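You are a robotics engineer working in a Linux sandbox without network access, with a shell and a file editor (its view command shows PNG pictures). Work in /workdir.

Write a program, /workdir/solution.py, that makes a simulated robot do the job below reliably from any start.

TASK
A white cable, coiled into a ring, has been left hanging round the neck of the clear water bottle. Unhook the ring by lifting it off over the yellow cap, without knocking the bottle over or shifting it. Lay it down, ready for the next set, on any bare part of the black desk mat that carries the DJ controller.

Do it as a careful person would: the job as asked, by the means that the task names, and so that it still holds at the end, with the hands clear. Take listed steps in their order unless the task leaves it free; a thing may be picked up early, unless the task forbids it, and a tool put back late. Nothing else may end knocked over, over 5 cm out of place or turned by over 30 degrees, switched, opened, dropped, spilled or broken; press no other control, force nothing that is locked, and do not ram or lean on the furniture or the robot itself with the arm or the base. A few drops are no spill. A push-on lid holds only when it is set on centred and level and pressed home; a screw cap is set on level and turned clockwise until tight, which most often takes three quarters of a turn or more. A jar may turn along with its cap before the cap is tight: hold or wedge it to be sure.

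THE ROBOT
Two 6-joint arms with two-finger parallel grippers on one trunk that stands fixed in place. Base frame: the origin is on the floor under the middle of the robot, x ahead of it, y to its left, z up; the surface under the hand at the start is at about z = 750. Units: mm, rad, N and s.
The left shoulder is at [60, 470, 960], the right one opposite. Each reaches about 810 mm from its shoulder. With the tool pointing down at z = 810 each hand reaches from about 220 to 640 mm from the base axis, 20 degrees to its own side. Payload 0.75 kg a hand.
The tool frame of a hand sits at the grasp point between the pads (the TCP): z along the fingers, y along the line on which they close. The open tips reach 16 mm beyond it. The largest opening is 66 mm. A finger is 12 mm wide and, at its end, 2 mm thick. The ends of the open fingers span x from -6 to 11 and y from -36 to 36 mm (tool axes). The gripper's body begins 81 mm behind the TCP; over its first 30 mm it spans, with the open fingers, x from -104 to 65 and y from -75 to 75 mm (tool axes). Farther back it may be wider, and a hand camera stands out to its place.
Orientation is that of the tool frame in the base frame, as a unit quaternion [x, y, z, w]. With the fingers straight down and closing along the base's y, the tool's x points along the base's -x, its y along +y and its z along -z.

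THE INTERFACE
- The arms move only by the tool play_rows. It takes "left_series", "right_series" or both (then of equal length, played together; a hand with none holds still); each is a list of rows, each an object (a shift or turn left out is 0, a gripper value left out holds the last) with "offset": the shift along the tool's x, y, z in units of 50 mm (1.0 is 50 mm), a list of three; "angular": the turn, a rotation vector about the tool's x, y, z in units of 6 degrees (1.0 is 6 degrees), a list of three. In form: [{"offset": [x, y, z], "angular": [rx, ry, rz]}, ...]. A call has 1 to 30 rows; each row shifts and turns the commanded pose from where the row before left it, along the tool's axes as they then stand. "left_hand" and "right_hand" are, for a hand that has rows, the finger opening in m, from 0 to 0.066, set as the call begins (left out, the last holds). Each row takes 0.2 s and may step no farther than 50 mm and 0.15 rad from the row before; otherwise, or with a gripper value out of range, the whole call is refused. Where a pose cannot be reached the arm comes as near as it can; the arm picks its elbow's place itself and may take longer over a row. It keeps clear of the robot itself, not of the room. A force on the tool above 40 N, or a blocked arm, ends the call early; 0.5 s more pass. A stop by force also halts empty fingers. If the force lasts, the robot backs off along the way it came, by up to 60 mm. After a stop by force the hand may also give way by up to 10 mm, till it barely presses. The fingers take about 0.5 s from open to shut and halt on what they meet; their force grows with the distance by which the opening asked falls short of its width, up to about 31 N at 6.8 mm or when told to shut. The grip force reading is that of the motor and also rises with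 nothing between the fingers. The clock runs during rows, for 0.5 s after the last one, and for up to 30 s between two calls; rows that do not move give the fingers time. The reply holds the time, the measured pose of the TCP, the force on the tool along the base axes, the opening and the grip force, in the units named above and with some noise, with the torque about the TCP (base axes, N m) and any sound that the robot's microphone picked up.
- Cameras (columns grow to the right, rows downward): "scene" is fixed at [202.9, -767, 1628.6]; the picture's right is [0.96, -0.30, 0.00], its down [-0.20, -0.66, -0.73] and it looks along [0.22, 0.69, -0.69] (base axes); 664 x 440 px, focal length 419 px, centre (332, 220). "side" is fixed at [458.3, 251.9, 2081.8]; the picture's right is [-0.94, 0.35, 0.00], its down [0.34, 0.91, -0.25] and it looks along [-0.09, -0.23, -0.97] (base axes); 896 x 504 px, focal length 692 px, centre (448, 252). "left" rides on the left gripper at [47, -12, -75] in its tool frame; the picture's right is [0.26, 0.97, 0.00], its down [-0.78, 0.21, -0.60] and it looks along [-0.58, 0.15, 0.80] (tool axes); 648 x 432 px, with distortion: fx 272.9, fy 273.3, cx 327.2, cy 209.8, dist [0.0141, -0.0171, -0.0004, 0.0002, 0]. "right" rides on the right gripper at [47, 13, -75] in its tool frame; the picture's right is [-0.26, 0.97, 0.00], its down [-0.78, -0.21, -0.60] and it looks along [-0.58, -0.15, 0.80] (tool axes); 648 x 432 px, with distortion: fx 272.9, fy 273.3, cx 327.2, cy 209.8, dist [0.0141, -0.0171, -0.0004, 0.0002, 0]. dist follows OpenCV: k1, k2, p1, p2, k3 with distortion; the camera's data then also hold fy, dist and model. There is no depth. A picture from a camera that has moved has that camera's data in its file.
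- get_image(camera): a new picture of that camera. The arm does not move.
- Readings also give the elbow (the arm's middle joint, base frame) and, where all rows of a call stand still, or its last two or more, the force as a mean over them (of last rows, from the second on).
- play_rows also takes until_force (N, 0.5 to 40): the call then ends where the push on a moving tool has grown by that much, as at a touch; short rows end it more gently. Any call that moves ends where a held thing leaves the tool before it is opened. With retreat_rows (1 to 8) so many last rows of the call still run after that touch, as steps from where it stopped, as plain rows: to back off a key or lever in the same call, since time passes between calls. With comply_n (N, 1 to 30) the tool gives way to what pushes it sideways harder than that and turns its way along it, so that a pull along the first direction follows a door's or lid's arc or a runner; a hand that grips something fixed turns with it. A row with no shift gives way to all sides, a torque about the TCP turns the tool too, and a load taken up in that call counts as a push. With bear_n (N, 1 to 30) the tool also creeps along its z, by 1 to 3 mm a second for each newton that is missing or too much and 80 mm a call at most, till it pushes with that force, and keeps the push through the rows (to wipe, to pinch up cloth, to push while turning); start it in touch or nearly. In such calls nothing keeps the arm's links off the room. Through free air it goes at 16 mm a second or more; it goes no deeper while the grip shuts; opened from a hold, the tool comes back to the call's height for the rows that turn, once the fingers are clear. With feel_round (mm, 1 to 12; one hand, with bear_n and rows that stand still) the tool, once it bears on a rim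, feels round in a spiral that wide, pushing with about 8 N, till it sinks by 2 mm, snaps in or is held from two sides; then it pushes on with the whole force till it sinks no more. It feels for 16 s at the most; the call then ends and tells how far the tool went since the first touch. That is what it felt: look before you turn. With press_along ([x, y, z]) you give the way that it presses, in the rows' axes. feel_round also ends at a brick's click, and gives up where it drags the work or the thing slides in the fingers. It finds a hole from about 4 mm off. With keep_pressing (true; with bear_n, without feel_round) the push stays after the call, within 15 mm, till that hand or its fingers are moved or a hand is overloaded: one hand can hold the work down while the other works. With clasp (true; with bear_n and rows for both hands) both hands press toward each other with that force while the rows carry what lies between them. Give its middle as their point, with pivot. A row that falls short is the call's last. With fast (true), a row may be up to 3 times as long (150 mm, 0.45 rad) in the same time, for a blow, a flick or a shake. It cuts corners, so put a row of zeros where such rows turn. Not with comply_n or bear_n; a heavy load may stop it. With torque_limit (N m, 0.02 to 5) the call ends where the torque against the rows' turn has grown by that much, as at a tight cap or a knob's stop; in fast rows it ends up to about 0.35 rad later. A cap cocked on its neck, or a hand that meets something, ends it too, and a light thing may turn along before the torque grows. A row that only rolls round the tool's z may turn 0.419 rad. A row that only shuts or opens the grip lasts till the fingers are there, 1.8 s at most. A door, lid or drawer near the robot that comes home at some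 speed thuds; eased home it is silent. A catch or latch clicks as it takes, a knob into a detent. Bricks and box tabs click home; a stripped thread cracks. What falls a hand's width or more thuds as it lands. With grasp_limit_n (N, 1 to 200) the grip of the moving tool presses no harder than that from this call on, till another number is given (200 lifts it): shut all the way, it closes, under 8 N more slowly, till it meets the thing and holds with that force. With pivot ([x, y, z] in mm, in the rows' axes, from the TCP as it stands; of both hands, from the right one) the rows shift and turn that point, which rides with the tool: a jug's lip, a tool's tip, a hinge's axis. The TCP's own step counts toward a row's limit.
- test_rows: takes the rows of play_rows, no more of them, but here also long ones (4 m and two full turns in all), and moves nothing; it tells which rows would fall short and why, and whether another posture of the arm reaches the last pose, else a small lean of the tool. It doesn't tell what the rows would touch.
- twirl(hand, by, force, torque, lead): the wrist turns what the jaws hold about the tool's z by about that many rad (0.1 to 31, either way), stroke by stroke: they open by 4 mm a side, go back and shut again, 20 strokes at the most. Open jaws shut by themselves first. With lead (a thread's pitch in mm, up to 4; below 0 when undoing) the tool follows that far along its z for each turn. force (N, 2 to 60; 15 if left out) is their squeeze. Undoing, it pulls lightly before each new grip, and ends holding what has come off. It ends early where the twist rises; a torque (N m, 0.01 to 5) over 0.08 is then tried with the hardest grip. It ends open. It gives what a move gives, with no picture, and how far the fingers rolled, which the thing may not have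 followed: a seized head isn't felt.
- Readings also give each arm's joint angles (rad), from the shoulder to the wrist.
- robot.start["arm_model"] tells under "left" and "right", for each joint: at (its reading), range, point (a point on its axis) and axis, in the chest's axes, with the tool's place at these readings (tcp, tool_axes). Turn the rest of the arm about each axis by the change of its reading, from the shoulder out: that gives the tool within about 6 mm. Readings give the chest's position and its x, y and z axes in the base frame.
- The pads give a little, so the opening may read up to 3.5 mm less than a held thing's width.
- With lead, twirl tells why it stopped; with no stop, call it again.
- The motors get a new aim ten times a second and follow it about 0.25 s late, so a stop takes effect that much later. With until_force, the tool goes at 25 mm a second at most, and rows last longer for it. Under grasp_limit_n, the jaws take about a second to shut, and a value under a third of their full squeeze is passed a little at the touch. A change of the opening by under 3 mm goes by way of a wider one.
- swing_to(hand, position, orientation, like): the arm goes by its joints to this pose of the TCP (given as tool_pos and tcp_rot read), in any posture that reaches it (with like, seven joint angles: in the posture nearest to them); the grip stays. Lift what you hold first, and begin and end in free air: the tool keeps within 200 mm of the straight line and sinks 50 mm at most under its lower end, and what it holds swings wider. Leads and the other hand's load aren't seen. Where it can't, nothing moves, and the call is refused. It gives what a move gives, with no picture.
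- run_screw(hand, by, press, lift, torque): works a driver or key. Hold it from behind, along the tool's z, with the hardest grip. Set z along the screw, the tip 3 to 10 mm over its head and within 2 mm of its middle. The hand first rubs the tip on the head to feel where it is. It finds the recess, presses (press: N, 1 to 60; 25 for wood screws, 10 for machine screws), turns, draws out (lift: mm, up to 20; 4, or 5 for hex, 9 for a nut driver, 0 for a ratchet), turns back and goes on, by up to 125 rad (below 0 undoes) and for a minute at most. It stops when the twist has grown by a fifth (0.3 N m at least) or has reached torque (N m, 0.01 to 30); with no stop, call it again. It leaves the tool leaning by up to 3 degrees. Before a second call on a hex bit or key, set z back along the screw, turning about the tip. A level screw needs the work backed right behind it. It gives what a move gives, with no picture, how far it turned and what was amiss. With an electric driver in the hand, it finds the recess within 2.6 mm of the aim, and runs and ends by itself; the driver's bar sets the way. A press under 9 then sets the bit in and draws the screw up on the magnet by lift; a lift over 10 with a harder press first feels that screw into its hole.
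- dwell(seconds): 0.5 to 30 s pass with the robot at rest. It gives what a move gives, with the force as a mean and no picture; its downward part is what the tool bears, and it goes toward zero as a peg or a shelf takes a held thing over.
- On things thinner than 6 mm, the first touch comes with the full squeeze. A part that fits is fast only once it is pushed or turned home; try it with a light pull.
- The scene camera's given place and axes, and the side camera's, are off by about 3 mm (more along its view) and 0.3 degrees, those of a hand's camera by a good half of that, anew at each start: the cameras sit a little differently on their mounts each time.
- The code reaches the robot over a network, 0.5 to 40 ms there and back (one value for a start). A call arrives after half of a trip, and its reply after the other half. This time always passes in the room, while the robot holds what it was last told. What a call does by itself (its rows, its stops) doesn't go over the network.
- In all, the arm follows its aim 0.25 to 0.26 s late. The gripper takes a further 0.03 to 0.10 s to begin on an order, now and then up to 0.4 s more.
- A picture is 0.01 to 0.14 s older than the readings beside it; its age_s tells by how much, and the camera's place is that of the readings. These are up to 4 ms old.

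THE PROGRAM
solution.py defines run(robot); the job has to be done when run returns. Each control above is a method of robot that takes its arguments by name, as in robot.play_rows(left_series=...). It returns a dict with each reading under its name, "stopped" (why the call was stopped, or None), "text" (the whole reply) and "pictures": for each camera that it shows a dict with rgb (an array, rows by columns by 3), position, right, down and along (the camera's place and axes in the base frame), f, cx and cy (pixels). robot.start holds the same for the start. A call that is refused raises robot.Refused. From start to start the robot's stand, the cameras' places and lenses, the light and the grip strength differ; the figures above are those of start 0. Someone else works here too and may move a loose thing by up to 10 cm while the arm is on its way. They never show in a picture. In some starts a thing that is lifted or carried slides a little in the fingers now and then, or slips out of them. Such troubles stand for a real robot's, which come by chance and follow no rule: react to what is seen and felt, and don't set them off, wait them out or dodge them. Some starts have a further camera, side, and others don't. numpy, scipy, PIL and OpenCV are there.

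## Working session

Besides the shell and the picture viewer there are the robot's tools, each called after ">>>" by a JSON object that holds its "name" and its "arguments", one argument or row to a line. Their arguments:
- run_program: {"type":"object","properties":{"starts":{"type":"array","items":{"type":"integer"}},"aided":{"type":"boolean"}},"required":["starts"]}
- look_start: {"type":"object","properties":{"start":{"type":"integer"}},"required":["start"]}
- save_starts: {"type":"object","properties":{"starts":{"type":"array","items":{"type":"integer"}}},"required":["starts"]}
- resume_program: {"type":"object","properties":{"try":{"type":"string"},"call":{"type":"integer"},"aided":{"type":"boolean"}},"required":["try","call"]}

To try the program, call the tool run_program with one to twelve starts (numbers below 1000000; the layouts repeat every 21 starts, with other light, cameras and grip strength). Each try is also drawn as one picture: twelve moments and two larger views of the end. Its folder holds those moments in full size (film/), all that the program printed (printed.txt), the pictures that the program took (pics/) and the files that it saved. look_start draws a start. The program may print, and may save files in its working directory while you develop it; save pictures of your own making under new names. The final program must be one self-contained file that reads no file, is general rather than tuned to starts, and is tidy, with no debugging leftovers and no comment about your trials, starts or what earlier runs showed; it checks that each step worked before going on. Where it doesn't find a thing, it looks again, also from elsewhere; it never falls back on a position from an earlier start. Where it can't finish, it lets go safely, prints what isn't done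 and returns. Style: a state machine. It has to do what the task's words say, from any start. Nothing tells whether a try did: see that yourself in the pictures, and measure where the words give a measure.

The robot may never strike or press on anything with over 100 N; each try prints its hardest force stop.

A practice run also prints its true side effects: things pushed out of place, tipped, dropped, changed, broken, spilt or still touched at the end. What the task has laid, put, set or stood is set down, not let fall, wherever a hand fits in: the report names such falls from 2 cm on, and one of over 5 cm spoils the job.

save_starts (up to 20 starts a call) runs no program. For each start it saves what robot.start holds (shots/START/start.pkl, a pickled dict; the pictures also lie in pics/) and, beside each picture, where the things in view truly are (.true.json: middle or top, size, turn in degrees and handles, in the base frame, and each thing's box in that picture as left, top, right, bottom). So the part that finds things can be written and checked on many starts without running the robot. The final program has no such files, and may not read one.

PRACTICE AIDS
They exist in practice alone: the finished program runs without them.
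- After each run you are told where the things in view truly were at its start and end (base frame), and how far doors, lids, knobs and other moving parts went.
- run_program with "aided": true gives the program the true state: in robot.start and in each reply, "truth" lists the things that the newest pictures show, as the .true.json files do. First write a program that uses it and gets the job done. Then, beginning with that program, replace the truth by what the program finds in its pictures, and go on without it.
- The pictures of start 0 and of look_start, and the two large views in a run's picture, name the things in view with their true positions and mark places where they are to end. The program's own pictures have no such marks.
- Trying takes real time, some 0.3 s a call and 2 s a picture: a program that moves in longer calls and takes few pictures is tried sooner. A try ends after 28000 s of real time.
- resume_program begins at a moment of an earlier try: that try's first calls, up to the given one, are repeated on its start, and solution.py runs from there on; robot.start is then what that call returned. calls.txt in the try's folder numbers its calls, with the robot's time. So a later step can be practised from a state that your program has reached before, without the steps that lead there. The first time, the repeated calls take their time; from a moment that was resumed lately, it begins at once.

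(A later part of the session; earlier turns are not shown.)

>>> {"name": "run_program", "arguments": {
  "starts": [21,22,24,25,26,27],
  "aided": true
}}

```text
start 21: the program ran to its end; ended at 176 s after 121 calls; force stops 0; side effects: none; picture: runs/014_start21/film.png
truly, at the start (base frame, mm): coiled cable middle [443.0, 200.0, 906.0], turned 1.0 degrees; desk mat middle [414.0, -187.0, 751.0], turned -90.0 degrees; left cue key middle [284.0, -108.0, 787.0], slid to -0.0 (shut 0.0, open 2.0); crossfader middle [281.0, -171.0, 792.0], slid to 0.8 (shut 0.0, open 42.0); left beat key middle [284.0, -134.0, 787.0], slid to -0.0 (shut 0.0, open 2.0); left play key middle [285.0, -82.0, 787.0], slid to -0.0 (shut 0.0, open 2.0); left deck third pad middle [318.0, -119.0, 787.0], slid to -0.0 (shut 0.0, open 2.0); left pad mode key middle [303.0, -80.0, 787.0], slid to -0.0 (shut 0.0, open 2.0); left deck fourth pad middle [318.0, -138.0, 787.0], slid to -0.0 (shut 0.0, open 2.0); left deck second pad middle [318.0, -99.0, 787.0], slid to -0.0 (shut 0.0, open 2.0); left tempo fader middle [302.0, -58.0, 791.0], slid to 18.0 (shut 0.0, open 36.0); left deck first pad middle [319.0, -80.0, 787.0], slid to -0.0 (shut 0.0, open 2.0); left channel fader middle [335.0, -167.0, 792.0], slid to 36.0 (shut 0.0, open 36.0); main level knob middle [333.0, -192.0, 793.0], turned to 50.0 degrees (shut -140.0, open 140.0); left filter knob middle [355.0, -166.0, 794.0], turned to -0.0 degrees (shut -140.0, open 140.0); left jog wheel middle [379.0, -102.0, 793.0], turned to -0.0 degrees (shut 0.0, open 360.0)
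truly, at the end (base frame, mm): coiled cable middle [383.0, 13.0, 760.0], turned 32.0 degrees; desk mat middle [415.0, -187.0, 751.0], turned -90.0 degrees; lid middle [420.0, 200.0, 960.0], turned -90.0 degrees; water bottle middle [420.0, 200.0, 856.0], turned -90.0 degrees; speaker power key middle [349.0, -676.0, 817.0], slid to -0.0 (shut 0.0, open 2.0); speaker pairing key middle [358.0, -663.0, 817.0], slid to -0.0 (shut 0.0, open 2.0); speaker volume up key middle [368.0, -651.0, 817.0], slid to -0.0 (shut 0.0, open 2.0); speaker volume down key middle [377.0, -638.0, 817.0], slid to -0.0 (shut 0.0, open 2.0); eighth sample pad middle [235.0, -606.0, 774.0], slid to -0.0 (shut 0.0, open 2.0); pad controller tap key middle [224.0, -634.0, 773.0], slid to -0.0 (shut 0.0, open 2.0); pad controller shift key middle [210.0, -624.0, 773.0], slid to -0.0 (shut 0.0, open 2.0); pad controller mute key middle [237.0, -644.0, 773.0], slid to -0.0 (shut 0.0, open 2.0); fourth sample pad middle [260.0, -625.0, 774.0], slid to -0.0 (shut 0.0, open 2.0); loop length knob middle [269.0, -669.0, 779.0], turned to 0.0 degrees (shut -140.0, open 140.0); pad controller stop key middle [250.0, -654.0, 773.0], slid to -0.0 (shut 0.0, open 2.0); seventh sample pad middle [255.0, -580.0, 774.0], slid to -0.0 (shut 0.0, open 2.0)
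truly, parts that move: left cue key slides from 0 (shut) to 2 (open) mm: -0 at the start, -0 to -0 on the way, -0 at the end; crossfader slides from 0 (shut) to 42 (open) mm: 0.8 at the start, 0.8 to 0.8 on the way, 0.8 at the end; left beat key slides from 0 (shut) to 2 (open) mm: -0 at the start, -0 to -0 on the way, -0 at the end; left play key slides from 0 (shut) to 2 (open) mm: -0 at the start, -0 to -0 on the way, -0 at the end; left deck third pad slides from 0 (shut) to 2 (open) mm: -0 at the start, -0 to -0 on the way, -0 at the end; left pad mode key slides from 0 (shut) to 2 (open) mm: -0 at the start, -0 to -0 on the way, -0 at the end; left deck fourth pad slides from 0 (shut) to 2 (open) mm: -0 at the start, -0 to -0 on the way, -0 at the end; left deck second pad slides from 0 (shut) to 2 (open) mm: -0 at the start, -0 to -0 on the way, -0 at the end
FAULT ['dropat,-70,-290,860,20']
CARRY: injected: the held thing left the tool
The ring lies on the bare mat.

start 22: the program ran to its end; ended at 1734 s after 668 calls; force stops 0; side effects: tonearm was changed; usb cable was dropped, not set down; picture: runs/014_start22/film.png
truly, at the start (base frame, mm): coiled cable middle [393.0, 100.0, 906.0], turned 1.0 degrees; desk mat middle [364.0, -287.0, 751.0], turned -90.0 degrees; lid middle [370.0, 100.0, 960.0], turned -90.0 degrees; water bottle middle [370.0, 100.0, 856.0], turned -90.0 degrees; left tempo fader middle [252.0, -158.0, 791.0], slid to 18.0 (shut 0.0, open 36.0); left jog wheel middle [329.0, -202.0, 793.0], turned to -0.0 degrees (shut 0.0, open 360.0); left deck first pad middle [269.0, -180.0, 787.0], slid to -0.0 (shut 0.0, open 2.0); left pad mode key middle [253.0, -180.0, 787.0], slid to -0.0 (shut 0.0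, open 2.0); left filter knob middle [305.0, -266.0, 794.0], turned to -0.0 degrees (shut -140.0, open 140.0); left deck second pad middle [268.0, -199.0, 787.0], slid to -0.0 (shut 0.0, open 2.0); left bass knob middle [328.0, -266.0, 794.0], turned to -0.0 degrees (shut -140.0, open 140.0); left deck third pad middle [268.0, -219.0, 787.0], slid to -0.0 (shut 0.0, open 2.0); left channel fader middle [285.0, -267.0, 792.0], slid to 36.0 (shut 0.0, open 36.0); left play key middle [235.0, -182.0, 787.0], slid to -0.0 (shut 0.0, open 2.0); left deck fourth pad middle [268.0, -238.0, 787.0], slid to -0.0 (shut 0.0, open 2.0); left treble knob middle [350.0, -267.0, 794.0], turned to -0.0 degrees (shut -140.0, open 140.0)
truly, at the end (base frame, mm): coiled cable middle [245.0, 218.0, 782.0], turned 108.0 degrees; desk mat middle [364.0, -287.0, 751.0], turned -90.0 degrees; slim mixer right fader middle [263.0, -535.0, 792.0], slid to 4.2 (shut 0.0, open 42.0); slim mixer crossfader middle [238.0, -524.0, 792.0], slid to 36.0 (shut 0.0, open 36.0); fifth sample pad middle [245.0, -629.0, 774.0], slid to -0.0 (shut 0.0, open 2.0); speaker volume down key middle [327.0, -738.0, 817.0], slid to -0.0 (shut 0.0, open 2.0); fourth bank key middle [255.0, -600.0, 773.0], slid to -0.0 (shut 0.0, open 2.0); sixth sample pad middle [225.0, -655.0, 774.0], slid to -0.0 (shut 0.0, open 2.0); third bank key middle [269.0, -610.0, 773.0], slid to -0.0 (shut 0.0, open 2.0); speaker volume up key middle [318.0, -751.0, 817.0], slid to -0.0 (shut 0.0, open 2.0); first sample pad middle [269.0, -647.0, 774.0], slid to -0.0 (shut 0.0, open 2.0); second bank key middle [282.0, -620.0, 774.0], slid to -0.0 (shut 0.0, open 2.0); second sample pad middle [249.0, -673.0, 774.0], slid to -0.0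 (shut 0.0, open 2.0); speaker pairing key middle [308.0, -763.0, 817.0], slid to -0.0 (shut 0.0, open 2.0); first bank key middle [295.0, -630.0, 774.0], slid to -0.0 (shut 0.0, open 2.0); sample level knob middle [314.0, -645.0, 779.0], turned to 30.0 degrees (shut -140.0, open 140.0)
truly, parts that move: left tempo fader slides from 0 (shut) to 36 (open) mm: 18 at the start, 18 to 18 on the way, 18 at the end; left jog wheel turns from 0 (shut) to 360 (open) degrees: -0 at the start, -0 to -0 on the way, -0 at the end; left deck first pad slides from 0 (shut) to 2 (open) mm: -0 at the start, -0 to -0 on the way, -0 at the end; left pad mode key slides from 0 (shut) to 2 (open) mm: -0 at the start, -0 to -0 on the way, -0 at the end; left filter knob turns from -140 (shut) to 140 (open) degrees: -0 at the start, -0 to -0 on the way, -0 at the end; left deck second pad slides from 0 (shut) to 2 (open) mm: -0 at the start, -0 to -0 on the way, -0 at the end; left bass knob turns from -140 (shut) to 140 (open) degrees: -0 at the start, -0 to -0 on the way, -0 at the end; left deck third pad slides from 0 (shut) to 2 (open) mm: -0 at the start, -0 to -0 on the way, -0 at the end
FAULT ['dropat,-90,-20,990,-30,60']
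CARRY: injected: the held thing left the tool
SEARCH_DESK: the ring is not found
SEARCH_DESK: the ring is not found
APPROACH: the ring is not where it was
SEARCH_DESK: the ring is not found
APPROACH: the ring is not where it was
APPROACH: the ring is not where it was
SEARCH_DESK: the ring is not found
SEARCH_DESK: the ring is not found
APPROACH: the ring is not where it was
SEARCH_DESK: the ring is not found
Not done: the ring has not been laid on the bare mat.

start 24: the program ran to its end; ended at 72 s after 51 calls; force stops 0; side effects: none; picture: runs/014_start24/film.png
truly, at the start (base frame, mm): coiled cable middle [443.0, 200.0, 906.0], turned 1.0 degrees; desk mat middle [414.0, -187.0, 751.0], turned -90.0 degrees; left filter knob middle [355.0, -166.0, 794.0], turned to -0.0 degrees (shut -140.0, open 140.0); left channel fader middle [335.0, -167.0, 792.0], slid to 36.0 (shut 0.0, open 36.0); main level knob middle [333.0, -192.0, 793.0], turned to 50.0 degrees (shut -140.0, open 140.0); left bass knob middle [378.0, -166.0, 794.0], turned to -0.0 degrees (shut -140.0, open 140.0); left deck fourth pad middle [318.0, -138.0, 787.0], slid to -0.0 (shut 0.0, open 2.0); left deck third pad middle [318.0, -119.0, 787.0], slid to -0.0 (shut 0.0, open 2.0); crossfader middle [281.0, -171.0, 792.0], slid to 0.8 (shut 0.0, open 42.0); left jog wheel middle [379.0, -102.0, 793.0], turned to -0.0 degrees (shut 0.0, open 360.0); headphone level knob middle [376.0, -192.0, 793.0], turned to -0.0 degrees (shut -140.0, open 140.0); left listen key middle [355.0, -183.0, 787.0], slid to -0.0 (shut 0.0, open 2.0); left treble knob middle [400.0, -167.0, 794.0], turned to -0.0 degrees (shut -140.0, open 140.0); left deck second pad middle [318.0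, -99.0, 787.0], slid to -0.0 (shut 0.0, open 2.0); left beat key middle [284.0, -134.0, 787.0], slid to -0.0 (shut 0.0, open 2.0); right filter knob middle [355.0, -218.0, 794.0], turned to -0.0 degrees (shut -140.0, open 140.0)
truly, at the end (base frame, mm): coiled cable middle [442.0, 200.0, 907.0], turned -2.0 degrees; desk mat middle [414.0, -187.0, 751.0], turned -90.0 degrees; speaker power key middle [349.0, -676.0, 817.0], slid to -0.0 (shut 0.0, open 2.0); speaker pairing key middle [358.0, -663.0, 817.0], slid to -0.0 (shut 0.0, open 2.0); pad controller shift key middle [210.0, -624.0, 773.0], slid to -0.0 (shut 0.0, open 2.0); speaker volume up key middle [368.0, -651.0, 817.0], slid to -0.0 (shut 0.0, open 2.0); pad controller tap key middle [224.0, -634.0, 773.0], slid to -0.0 (shut 0.0, open 2.0); eighth sample pad middle [235.0, -606.0, 774.0], slid to -0.0 (shut 0.0, open 2.0); pad controller mute key middle [237.0, -644.0, 773.0], slid to -0.0 (shut 0.0, open 2.0); fourth sample pad middle [260.0, -625.0, 774.0], slid to -0.0 (shut 0.0, open 2.0); loop length knob middle [269.0, -669.0, 779.0], turned to 0.0 degrees (shut -140.0, open 140.0); pad controller stop key middle [250.0, -654.0, 773.0], slid to -0.0 (shut 0.0, open 2.0); speaker volume down key middle [377.0, -638.0, 817.0], slid to -0.0 (shut 0.0, open 2.0); seventh sample pad middle [255.0, -580.0, 774.0], slid to -0.0 (shut 0.0, open 2.0); third sample pad middle [279.0, -599.0, 774.0], slid to -0.0 (shut 0.0, open 2.0); slice mode key middle [283.0, -643.0, 773.0], slid to -0.0 (shut 0.0, open 2.0)
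truly, parts that move: left filter knob turns from -140 (shut) to 140 (open) degrees: -0 at the start, -0 to -0 on the way, -0 at the end; left channel fader slides from 0 (shut) to 36 (open) mm: 36 at the start, 36 to 36 on the way, 36 at the end; main level knob turns from -140 (shut) to 140 (open) degrees: 50 at the start, 50 to 50 on the way, 50 at the end; left bass knob turns from -140 (shut) to 140 (open) degrees: -0 at the start, -0 to -0 on the way, -0 at the end; left deck fourth pad slides from 0 (shut) to 2 (open) mm: -0 at the start, -0 to -0 on the way, -0 at the end; left deck third pad slides from 0 (shut) to 2 (open) mm: -0 at the start, -0 to -0 on the way, -0 at the end; crossfader slides from 0 (shut) to 42 (open) mm: 0.8 at the start, 0.8 to 0.8 on the way, 0.8 at the end; left jog wheel turns from 0 (shut) to 360 (open) degrees: -0 at the start, -0 to -0 on the way, -0 at the end
FAULT ['setbacks,0', 'stop,unhook,4']
UNHOOK: injected stop: stopped in row 1 (left hand): the force on the tool changed by as much as was asked; the commanded pose now lies on the row's line, as far along as the tool got
Not done: the ring has not been laid on the bare mat.

start 25: the program ran to its end; ended at 91 s after 58 calls; force stops 0; side effects: none; picture: runs/014_start25/film.png
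truly, at the start (base frame, mm): coiled cable middle [393.0, 100.0, 906.0], turned 1.0 degrees; desk mat middle [364.0, -287.0, 751.0], turned -90.0 degrees; lid middle [370.0, 100.0, 960.0], turned -90.0 degrees; water bottle middle [370.0, 100.0, 856.0], turned -90.0 degrees; left filter knob middle [305.0, -266.0, 794.0], turned to -0.0 degrees (shut -140.0, open 140.0); left bass knob middle [328.0, -266.0, 794.0], turned to -0.0 degrees (shut -140.0, open 140.0); headphone level knob middle [326.0, -292.0, 793.0], turned to -0.0 degrees (shut -140.0, open 140.0); main level knob middle [283.0, -292.0, 793.0], turned to 50.0 degrees (shut -140.0, open 140.0); right filter knob middle [305.0, -318.0, 794.0], turned to -0.0 degrees (shut -140.0, open 140.0); right bass knob middle [327.0, -318.0, 794.0], turned to -0.0 degrees (shut -140.0, open 140.0); left channel fader middle [285.0, -267.0, 792.0], slid to 36.0 (shut 0.0, open 36.0); left treble knob middle [350.0, -267.0, 794.0], turned to -0.0 degrees (shut -140.0, open 140.0); right channel fader middle [285.0, -316.0, 792.0], slid to 36.0 (shut 0.0, open 36.0); right treble knob middle [350.0, -319.0, 794.0], turned to -0.0 degrees (shut -140.0, open 140.0); browse knob middle [368.0, -293.0, 794.0], turned to -0.0 degrees (shut 0.0, open 360.0); left listen key middle [305.0, -283.0, 787.0], slid to -0.0 (shut 0.0, open 2.0)
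truly, at the end (base frame, mm): coiled cable middle [295.0, -79.0, 760.0], turned 1.0 degrees; desk mat middle [364.0, -287.0, 751.0], turned -90.0 degrees; slim mixer right fader middle [263.0, -536.0, 792.0], slid to 4.1 (shut 0.0, open 42.0); slim mixer crossfader middle [238.0, -524.0, 792.0], slid to 36.0 (shut 0.0, open 36.0); speaker volume down key middle [327.0, -738.0, 817.0], slid to -0.0 (shut 0.0, open 2.0); fifth sample pad middle [245.0, -629.0, 774.0], slid to -0.0 (shut 0.0, open 2.0); fourth bank key middle [255.0, -600.0, 773.0], slid to -0.0 (shut 0.0, open 2.0); sixth sample pad middle [225.0, -655.0, 774.0], slid to -0.0 (shut 0.0, open 2.0); third bank key middle [268.0, -610.0, 773.0], slid to -0.0 (shut 0.0, open 2.0); speaker volume up key middle [317.0, -751.0, 817.0], slid to -0.0 (shut 0.0, open 2.0); first sample pad middle [269.0, -647.0, 774.0], slid to -0.0 (shut 0.0, open 2.0); second bank key middle [282.0, -620.0, 774.0], slid to -0.0 (shut 0.0, open 2.0); second sample pad middle [249.0, -673.0, 774.0], slid to -0.0 (shut 0.0, open 2.0); speaker pairing key middle [308.0, -763.0, 817.0], slid to -0.0 (shut 0.0, open 2.0); first bank key middle [295.0, -630.0, 774.0], slid to -0.0 (shut 0.0, open 2.0); sample level knob middle [314.0, -645.0, 779.0], turned to 30.0 degrees (shut -140.0, open 140.0)
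truly, parts that move: left filter knob turns from -140 (shut) to 140 (open) degrees: -0 at the start, -0 to -0 on the way, -0 at the end; left bass knob turns from -140 (shut) to 140 (open) degrees: -0 at the start, -0 to -0 on the way, -0 at the end; headphone level knob turns from -140 (shut) to 140 (open) degrees: -0 at the start, -0 to -0 on the way, -0 at the end; main level knob turns from -140 (shut) to 140 (open) degrees: 50 at the start, 50 to 50 on the way, 50 at the end; right filter knob turns from -140 (shut) to 140 (open) degrees: -0 at the start, -0 to -0 on the way, -0 at the end; right bass knob turns from -140 (shut) to 140 (open) degrees: -0 at the start, -0 to -0 on the way, -0 at the end; left channel fader slides from 0 (shut) to 36 (open) mm: 36 at the start, 36 to 36 on the way, 36 at the end; left treble knob turns from -140 (shut) to 140 (open) degrees: -0 at the start, -0 to -0 on the way, -0 at the end
FAULT ['setbacks,0', 'stop,carry,1']
CARRY: injected stop: stopped in row 1 (left hand): the force on the tool changed by as much as was asked; the commanded pose now lies on the row's line, as far along as the tool got
Not done: the ring has not been laid on the bare mat.

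start 26: the program ran to its end; ended at 625 s after 381 calls; force stops 7, the hardest at 52 N; side effects: dj play1 was pressed out of turn; dj cue1 was pressed out of turn; player is still touched; usb cable was dropped, not set down; picture: runs/014_start26/film.png
truly, at the start (base frame, mm): coiled cable middle [393.0, 150.0, 906.0], turned 1.0 degrees; desk mat middle [364.0, -237.0, 751.0], turned -90.0 degrees; lid middle [370.0, 150.0, 960.0], turned -90.0 degrees; water bottle middle [370.0, 150.0, 856.0], turned -90.0 degrees; left treble knob middle [350.0, -217.0, 794.0], turned to -0.0 degrees (shut -140.0, open 140.0); browse knob middle [368.0, -243.0, 794.0], turned to -0.0 degrees (shut 0.0, open 360.0); left gain knob middle [373.0, -217.0, 794.0], turned to 40.0 degrees (shut -140.0, open 140.0); left bass knob middle [328.0, -216.0, 794.0], turned to -0.0 degrees (shut -140.0, open 140.0); headphone level knob middle [326.0, -242.0, 793.0], turned to -0.0 degrees (shut -140.0, open 140.0); right treble knob middle [350.0, -269.0, 794.0], turned to -0.0 degrees (shut -140.0, open 140.0); right gain knob middle [372.0, -269.0, 794.0], turned to 40.0 degrees (shut -140.0, open 140.0); left filter knob middle [305.0, -216.0, 794.0], turned to -0.0 degrees (shut -140.0, open 140.0); right bass knob middle [327.0, -268.0, 794.0], turned to -0.0 degrees (shut -140.0, open 140.0); left load key middle [347.0, -236.0, 787.0], slid to -0.0 (shut 0.0, open 2.0); right load key middle [347.0, -249.0, 787.0], slid to -0.0 (shut 0.0, open 2.0); right filter knob middle [305.0, -268.0, 794.0], turned to -0.0 degrees (shut -140.0, open 140.0)
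truly, at the end (base frame, mm): coiled cable middle [255.0, 256.0, 757.0], turned -163.0 degrees; desk mat middle [365.0, -237.0, 751.0], turned -90.0 degrees; record player start key middle [520.0, 215.0, 801.0], slid to -0.0 (shut 0.0, open 2.0); record player middle [620.0, 310.0, 804.0], turned -90.0 degrees; platter middle [628.0, 350.0, 807.0], turned to -0.0 degrees (shut 0.0, open 360.0); record player volume knob middle [520.0, 178.0, 808.0], turned to -140.0 degrees (shut -140.0, open 140.0); water bottle middle [370.0, 150.0, 856.0], turned -90.0 degrees; tonearm middle [650.0, 200.0, 848.0], turned to 13.9 degrees (shut 14.0, open -2.0); velvet record brush middle [510.0, 570.0, 763.0], turned -80.0 degrees; lid middle [370.0, 150.0, 960.0], turned -90.0 degrees; tonearm swivel middle [709.0, 200.0, 816.0], turned to 0.0 degrees (shut 0.0, open 48.0); speaker volume down key middle [327.0, -688.0, 817.0], slid to -0.0 (shut 0.0, open 2.0); speaker volume up key middle [318.0, -701.0, 817.0], slid to -0.0 (shut 0.0, open 2.0); speaker pairing key middle [308.0, -713.0, 817.0], slid to -0.0 (shut 0.0, open 2.0); speaker power key middle [299.0, -726.0, 817.0], slid to -0.0 (shut 0.0, open 2.0); sixth sample pad middle [225.0, -605.0, 774.0], slid to -0.0 (shut 0.0, open 2.0)
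truly, parts that move: left treble knob turns from -140 (shut) to 140 (open) degrees: -0 at the start, -0 to -0 on the way, 0 at the end; browse knob turns from 0 (shut) to 360 (open) degrees: -0 at the start, -0 to -0 on the way, 0 at the end; left gain knob turns from -140 (shut) to 140 (open) degrees: 40 at the start, 40 to 40 on the way, 40 at the end; left bass knob turns from -140 (shut) to 140 (open) degrees: -0 at the start, -0 to -0 on the way, 0 at the end; headphone level knob turns from -140 (shut) to 140 (open) degrees: -0 at the start, -0 to -0 on the way, -0 at the end; right treble knob turns from -140 (shut) to 140 (open) degrees: -0 at the start, -0 to -0 on the way, -0 at the end; right gain knob turns from -140 (shut) to 140 (open) degrees: 40 at the start, 40 to 40 on the way, 40 at the end; left filter knob turns from -140 (shut) to 140 (open) degrees: -0 at the start, -0 to -0 on the way, 0 at the end
FAULT ['dropat,30,80,990,10,-50']
CARRY: injected: the held thing left the tool
APPROACH: the hand does not settle at the ring
APPROACH: the hand does not settle at the ring
FIND_BOTTLE: the bottle is not found
FIND_BOTTLE: stopped in row 8 (left hand): the force on the tool passed its limit at 40 N (the readings are from after the stop); the commanded pose is now the measured one
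FIND_BOTTLE: the bottle is not found
FIND_BOTTLE: the bottle is not found
APPROACH: the ring is not where it was
MAP_MAT: stopped in row 3 (left hand): the force on the tool passed its limit at 40 N (the readings are from after the stop); the commanded pose is now the measured one
SURVEY: stopped in row 3 (left hand): the force on the tool passed its limit at 47 N (the readings are from after the stop); the commanded pose is now the measured one
SURVEY: stopped in row 3 (left hand): the force on the tool passed its limit at 47 N (the readings are from after the stop); the commanded pose is now the measured one
GIVE_UP: stopped in row 3 (left hand): the force on the tool passed its limit at 47 N (the readings are from after the stop); the commanded pose is now the measured one
GIVE_UP: stopped in row 3 (left hand): the force on the tool passed its limit at 52 N (the readings are from after the stop); the commanded pose is now the measured one
GIVE_UP: stopped in row 3 (left hand): the force on the tool passed its limit at 47 N (the readings are from after the stop); the commanded pose is now the measured one
Not done: the ring has not been laid on the bare mat.

start 27: the program ran to its end; ended at 105 s after 87 calls; force stops 0; side effects: none; picture: runs/014_start27/film.png
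truly, at the start (base frame, mm): coiled cable middle [443.0, 200.0, 906.0], turned 1.0 degrees; desk mat middle [414.0, -187.0, 751.0], turned -90.0 degrees; lid middle [420.0, 200.0, 960.0], turned -90.0 degrees; water bottle middle [420.0, 200.0, 856.0], turned -90.0 degrees; left cue key middle [284.0, -108.0, 787.0], slid to -0.0 (shut 0.0, open 2.0); left play key middle [285.0, -82.0, 787.0], slid to -0.0 (shut 0.0, open 2.0); left tempo fader middle [302.0, -58.0, 791.0], slid to 18.0 (shut 0.0, open 36.0); left pad mode key middle [303.0, -80.0, 787.0], slid to -0.0 (shut 0.0, open 2.0); left beat key middle [284.0, -134.0, 787.0], slid to -0.0 (shut 0.0, open 2.0); left deck second pad middle [318.0, -99.0, 787.0], slid to -0.0 (shut 0.0, open 2.0); left deck first pad middle [319.0, -80.0, 787.0], slid to -0.0 (shut 0.0, open 2.0); left deck third pad middle [318.0, -119.0, 787.0], slid to -0.0 (shut 0.0, open 2.0); crossfader middle [281.0, -171.0, 792.0], slid to 0.8 (shut 0.0, open 42.0); left deck fourth pad middle [318.0, -138.0, 787.0], slid to -0.0 (shut 0.0, open 2.0); left channel fader middle [335.0, -167.0, 792.0], slid to 36.0 (shut 0.0, open 36.0); left filter knob middle [355.0, -166.0, 794.0], turned to -0.0 degrees (shut -140.0, open 140.0)
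truly, at the end (base frame, mm): coiled cable middle [339.0, 21.0, 760.0], turned 0.0 degrees; desk mat middle [415.0, -187.0, 751.0], turned -90.0 degrees; lid middle [420.0, 200.0, 960.0], turned -90.0 degrees; water bottle middle [420.0, 200.0, 856.0], turned -90.0 degrees; speaker power key middle [349.0, -676.0, 817.0], slid to -0.0 (shut 0.0, open 2.0); speaker pairing key middle [358.0, -663.0, 817.0], slid to -0.0 (shut 0.0, open 2.0); speaker volume up key middle [368.0, -651.0, 817.0], slid to -0.0 (shut 0.0, open 2.0); pad controller tap key middle [224.0, -634.0, 773.0], slid to -0.0 (shut 0.0, open 2.0); eighth sample pad middle [235.0, -606.0, 774.0], slid to -0.0 (shut 0.0, open 2.0); pad controller shift key middle [210.0, -624.0, 773.0], slid to -0.0 (shut 0.0, open 2.0); speaker volume down key middle [377.0, -638.0, 817.0], slid to -0.0 (shut 0.0, open 2.0); pad controller mute key middle [237.0, -644.0, 773.0], slid to -0.0 (shut 0.0, open 2.0); fourth sample pad middle [260.0, -625.0, 774.0], slid to -0.0 (shut 0.0, open 2.0); loop length knob middle [269.0, -669.0, 779.0], turned to 0.0 degrees (shut -140.0, open 140.0); pad controller stop key middle [250.0, -654.0, 773.0], slid to -0.0 (shut 0.0, open 2.0); seventh sample pad middle [255.0, -580.0, 774.0], slid to -0.0 (shut 0.0, open 2.0)
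truly, parts that move: left cue key slides from 0 (shut) to 2 (open) mm: -0 at the start, -0 to -0 on the way, -0 at the end; left play key slides from 0 (shut) to 2 (open) mm: -0 at the start, -0 to -0 on the way, -0 at the end; left tempo fader slides from 0 (shut) to 36 (open) mm: 18 at the start, 18 to 18 on the way, 18 at the end; left pad mode key slides from 0 (shut) to 2 (open) mm: -0 at the start, -0 to -0 on the way, -0 at the end; left beat key slides from 0 (shut) to 2 (open) mm: -0 at the start, -0 to -0 on the way, -0 at the end; left deck second pad slides from 0 (shut) to 2 (open) mm: -0 at the start, -0 to -0 on the way, -0 at the end; left deck first pad slides from 0 (shut) to 2 (open) mm: -0 at the start, -0 to -0 on the way, -0 at the end; left deck third pad slides from 0 (shut) to 2 (open) mm: -0 at the start, -0 to -0 on the way, -0 at the end
FAULT ['stop,unhook,3', 'stop,lay,7']
UNHOOK: injected stop: stopped in row 1 (left hand): the force on the tool changed by as much as was asked; the commanded pose now lies on the row's line, as far along as the tool got
LAY: injected stop: stopped in row 1 (left hand): the force on the tool changed by as much as was asked; the commanded pose now lies on the row's line, as far along as the tool got
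The ring lies on the bare mat.
```

```bash
cd /workdir; c(){ grep -v "match" | sed 's/ sag.*//; s/err \(\[[^]]*\] \[[^]]*\]\) cap \[[^]]*\]/E\1/; s/) \(None\|\[.*\)$/)/; s/ miss \(\[[^]]*\]\) \[[^]]*\] st/ m\1 st/' | cut -c1-$1; }; sed -n '/== search_desk/,$p' runs/014_start26/trace.txt | sed -n '1,/== recover/p' | c 150 | sed 's/TRUE.*//' | head -48; echo ......; awk '/PRINT APPROACH/{n++} n==2' runs/014_start26/trace.txt | c 130 | sed 's/TRUE.*//' | head -42
```

```text
== search_desk call 76 t 123.6
  go 77 [302.6 264.8 883.6] m[ 3.9 -0.4  4.2] st 301/521 F 8 w 65.8
  see 78 {'mat': 0.22} E[ 0.4 -1.   4.6] [ 3.3 -1.5 -2.5] ring 
  see 78 {'ring': 0.48, 'mat': 0.25} E[ 0.2 -1.   6.2] [ 3.6 -1.6 -2.5] ring [266.9 258.1 755.8] [-155.4   -4.9    1.8] 
  see 78 {'ring': 0.6, 'mat': 0.23} E[ 0.8 -0.7  5.7] [ 3.4 -1.4 -2.5] ring [267.4 258.4 756.1] [-156.1    0.8 -178.6] 
  see 78 {'ring': 0.45, 'mat': 0.19} E[1.2 1.4 8.4] [ 3.3 -1.1 -2.3] ring [271.9 263.2 791.6] [ 83.4 -16.7   5. ] 
  see 78 {'ring': 0.44, 'mat': 0.23} E[1.3 1.8 7.6] [ 3.2 -1.2 -2.5] ring [272.3 264.  792. ] [  91.   -16.7 -178.8] 
  see 78 {'ring': 0.6, 'mat': 0.23} E[ 0.8 -0.7  6.1] [ 3.5 -1.4 -2.5] ring [267.1 258.4 755.1] [-156.1    0.1 -177.9] 
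  see 78 {'ring': 0.47, 'mat': 0.23} E[ 0.4 -1.   6.2] [ 3.6 -1.6 -2.5] ring [266.9 258.  755.2] [-155.3   -4.7    2.3] 
== approach call 78 t 129.9
  grasp [60.   0.5 -9. ] [0. 0. 0.] room 40
  go 80 [209.5 238.9 857.8] m[ 4.2 -0.6  1.8] st 279/301 F 2 w 65.8
  grip 81 52 w 51.8 moved [-0.7  0.2 -0.4] F [2.9, -1.3, 1.7]
  see 82 {'cap': 0.0, 'ring': 0.66, 'mat': 0.24} E[-0.6 -5.7  1.1] [ 2.5 -0.7 -4. ] ring [267.9 258.3 757.5] [-156.     0.8 -178.8] 
  go 83 [212.1 240.9 819.4] m[ 5.6 -0.7  2.9] st 273/270 F 5 w 51.8
  see 84 {'ring': 0.61, 'mat': 0.0} E[-0.2 -6.4 -0.4] [ 2.3 -0.6 -4.3] ring [267.9 258.2 757.6] [-156.     0.9 -178.9] 
  !! 85 play_rows None | ["left hand out of reach, approached as far as the arm can: row 4 (row 4: the arm would meet the robot's body; short by 10.0 
  go 85 [212.3 241.  791. ] m[ 7.1  0.1 13.1] st 270/266 F 8 w 51.8
  see 86 {'ring': 0.58, 'mat': 0.0} E[-0.8 -6.4 -0.8] [ 2.2 -0.7 -4.3] ring [268.  258.3 757.6] [-155.9    1.1 -179.1] 
  !! 87 play_rows None | ["left hand out of reach, approached as far as the arm can: row 3 (row 3: the arm would meet the robot's body; short by 6.0 m
  go 87 [213.  240.9 791.1] m[ 6.8  2.1 12.2] st 269/268 F 7 w 51.8
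  see 88 {'ring': 0.58, 'mat': 0.0} E[-0.6 -6.6 -0.6] [ 2.2 -0.6 -4.3] ring [267.9 258.3 757.6] [-155.9    1.2 -179.1] 
  !! 89 play_rows None | ["left hand out of reach, approached as far as the arm can: row 3 (row 3: the arm would meet the robot's body; short by 6.0 m
  go 89 [212.6 241.1 790.9] m[ 7.1  3.7 12. ] st 268/267 F 7 w 51.8
  see 90 {'ring': 0.58, 'mat': 0.0} E[-0.3 -6.6 -0.3] [ 2.2 -0.6 -4.3] ring [267.8 258.3 757.5] [-155.9    1.3 -179. ] 
  !! 91 play_rows None | ["left hand out of reach, approached as far as the arm can: row 3 (row 3: the arm would meet the robot's body; short by 5.0 m
  go 91 [212.6 241.  777.5] m[10.4  6.  22.8] st 267/266 F 6 w 51.8
  see 92 {'ring': 0.59, 'mat': 0.0} E[-0.3 -6.4 -0.4] [ 2.2 -0.6 -4.3] ring [267.8 258.3 757.5] [-155.9    1.3 -179. ] 
  go 93 [212.6 240.8 777.6] m[10.4  9.  22.2] st 267/266 F 6 w 51.8
  see 94 {'ring': 0.59, 'mat': 0.0} E[-0.3 -6.5 -0.3] [ 2.1 -0.5 -4.3] ring [267.8 258.3 757.5] [-155.9    1.4 -179. ] 
  !! 95 play_rows None | ["left hand out of reach, approached as far as the arm can: row 5 (row 5: the arm would meet the robot's body; short by 5.0 m
  go 95 [212.5 240.9 777.3] m[ 9.5  9.8 23.1] st 266/266 F 7 w 51.8
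  see 96 {'ring': 0.59, 'mat': 0.0} E[-0.2 -6.6 -0.2] [ 2.1 -0.6 -4.3] ring [267.7 258.4 757.5] [-155.9    1.4 -178.9] 
  !! 97 play_rows None | ["left hand out of reach, approached as far as the arm can: row 5 (row 5: the arm would meet the robot's body; short by 3.0 m
  go 97 [212.4 241.1 777.1] m[ 9.2 11.2 23. ] st 264/265 F 7 w 51.8
  see 98 {'ring': 0.59, 'mat': 0.0} E[-0.4 -6.7 -0.1] [ 2.1 -0.5 -4.4] ring [267.8 258.4 757.4] [-155.9    1.4 -178.9] 
  go 99 [212.6 241.3 777. ] m[16.   1.7 24.1] st 272/265 F 7 w 51.8
  see 100 {'ring': 0.58, 'mat': 0.0} E[-0.2 -6.3 -0.1] [ 2.2 -0.6 -4.3] ring [267.8 258.4 757.4] [-156.1    1.4 -178.9] 
  !! 101 play_rows None | ["left hand out of reach, approached as far as the arm can: row 5 (row 5: the arm would meet the robot's body; short by 5.0 
  go 101 [212.4 241.  777.1] m[11.1 10.9 21.4] st 265/265 F 7 w 51.8
  see 102 {'ring': 0.59, 'mat': 0.0} E[-0.2 -6.6 -0.1] [ 2.2 -0.6 -4.5] ring [267.8 258.4 757.4] [-156.     1.4 -178.9] 
  go 103 [212.4 241.2 777. ] m[10.9 11.2 20.4] st 265/265 F 6 w 51.8
  see 104 {'ring': 0.58, 'mat': 0.0} E[-0.2 -6.6 -0.1] [ 2.2 -0.5 -4.5] ring [267.8 258.4 757.5] [-156.     1.4 -178.9] 
  go 105 [212.5 241.2 777. ] m[12.2 12.6 21.2] st 264/265 F 7 w 51.8
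  see 106 {'ring': 0.59, 'mat': 0.0} E[-0.1 -6.7  0.2] [ 2.1 -0.5 -4.5] ring [267.8 258.5 757.4] [-155.9    1.4 -178.9] 
  PRINT APPROACH: the hand does not settle at the ring
== recover call 106 t 162.6
......
  PRINT APPROACH: the hand does not settle at the ring
== recover call 160 t 247.2
  release z 760.4 [-158.5    1.3 -179.1] F [0.6, -2.7, -7.3]
  grip 161 52 w 51.8 moved [ 0.1 -0.4  0.2] F [0.7, -2.7, -7.9]
  go 162 [221.4 247.1 854.1] m[ -3.8 -24.3   0.5] st 291/275 F 10 w 51.8
== survey call 162 t 250.8
  go 163 [ 230. -620. 1070.] m[-1.3 -0.5 -7.5] st 380/383 F 4 w 66.1
  go 165 [ 231.2  624.7 1066.9] m[125.  -22.3  48.1] st 455/387 F 8 w 51.8
  grip 166 66 w 65.8 moved [-0.4  0.7  0.7] F [0.5, 0.7, -6.4]
  calib [0. 0. 0.]
  mat [ 366. -242.] 0.0
== map_mat call 169 t 263.9
  go 171 [ 375.2   16.7 1031. ] m[-56.3 -85.5 -76.8] st 571/554 F 8 w 65.8
  see 172 {'mat': 0.17} err [-0.   6.4  7.1] [-2.5  0.2  2.3] cap None ring 
== find_bottle call 172 t 276.3
  go 173 [ 403.   143.6 1063.9] m[ -31.7 -110.6  -41. ] st 565/571 F 26 w 65.8
  see 174 {'mat': 0.52} err [-0.  12.8  8.3] [-2.1  1.6 -1.7] cap None ring 
  go 175 [ 368.2  -32.  1062.7] m[-74.6 -89.6 -80.5] st 577/565 F 32 w 65.8
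  see 176 {'mat': 0.18} err [ 0.  12.2  6.1] [-1.4  2.2 -1.3] cap None ring 
  go 177 [ 365.   137.8 1064.9] m[ -40.1 -103.1  -43.7] st 540/577 F 23 w 65.8
  see 178 {'mat': 0.53} err [ 0.  10.9  7. ] [-1.5  2.1 -1.8] cap None ring 
  go 179 [ 328.1   10.1 1064. ] m[-71.9 -87.5 -65.5] st 563/545 F 11 w 65.8
  see 180 {'mat': 0.25} err [0.1 9.6 5.2] [-1.2  2.1 -1.7] cap None ring 
  go 182 [ 364.9  340.4 1065.8] m[  22.3 -109.2   18.7] st 461/563 F 17 w 65.8
  see 183 {'mat': 0.23} err [ 0.1 12.9  0.6] [-0.4  2.3 -1.8] cap None ring 
  go 184 [ 306.4  -67.7 1070.4] m[ -82.4  -72.5 -106.2] st 569/560 F 26 w 65.8
  see 185 {'mat': 0.05} err [ 0.1 12.  -2. ] [-0.   2.3 -1.8] cap None ring 
  !! 186 play_rows None | ["left hand out of reach, approached as far as the arm can: row 5 (row 5: the arm would meet the robot's
  !! 187 play_rows None | ['left hand out of reach, approached as far as the arm can: row 5 (row 5: the arm is stretched; short by
  go 188 [ 364.9  538.  1073. ] m[-283.2 -704.7 -193.2] st 580/569 F 20 w 65.8
  see 189 {'mat': 0.1} err [ 0.1 12.  -3.9] [ 0.5  3.9 -1.4] cap None ring 
  !! 190 play_rows None | ['left hand out of reach, approached as far as the arm can: row 5 (row 5: the arm is stretched; short by
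  !! 191 play_rows None | ["left hand out of reach, approached as far as the arm can: row 5 (row 5: the arm would meet the robot's
  !! 192 play_rows None | ['left hand out of reach, approached as far as the arm can: row 12 (row 12: the arm is stretched; short 
  go 192 [ 508.4  170.3 1074.9] m[-105.8 -287.3  -75.6] st 605/580 F 12 w 65.8
  see 193 {'mat': 0.36} err [ 10.2   7.2 -14.1] [ 1.2 -0.8 -1.2] cap None ring 
  !! 194 play_rows None | ['left hand out of reach, approached as far as the arm can: row 1 (row 1: the arm is stretched; short by
  go 194 [ 450.1   49.8 1085.1] m[ -47.3 -169.3  -87.5] st 605/605 F 1 w 65.8
  see 195 {'mat': 0.33} err [ 10.6   6.7 -13.7] [ 1.2 -0.8 -1.3] cap None ring 
  !! 196 play_rows None | ['left hand out of reach, approached as far as the arm can: row 1 (row 1: the arm is stretched; short by
  go 197 [ 544.4  343.3 1084.7] m[-110.  -355.7  -90.5] st 554/605 F 28 w 65.8
  see 198 {'mat': 0.39} err [  8.5   0.  -11.5] [ 1.3 -0.5 -2.1] cap None ring 
```

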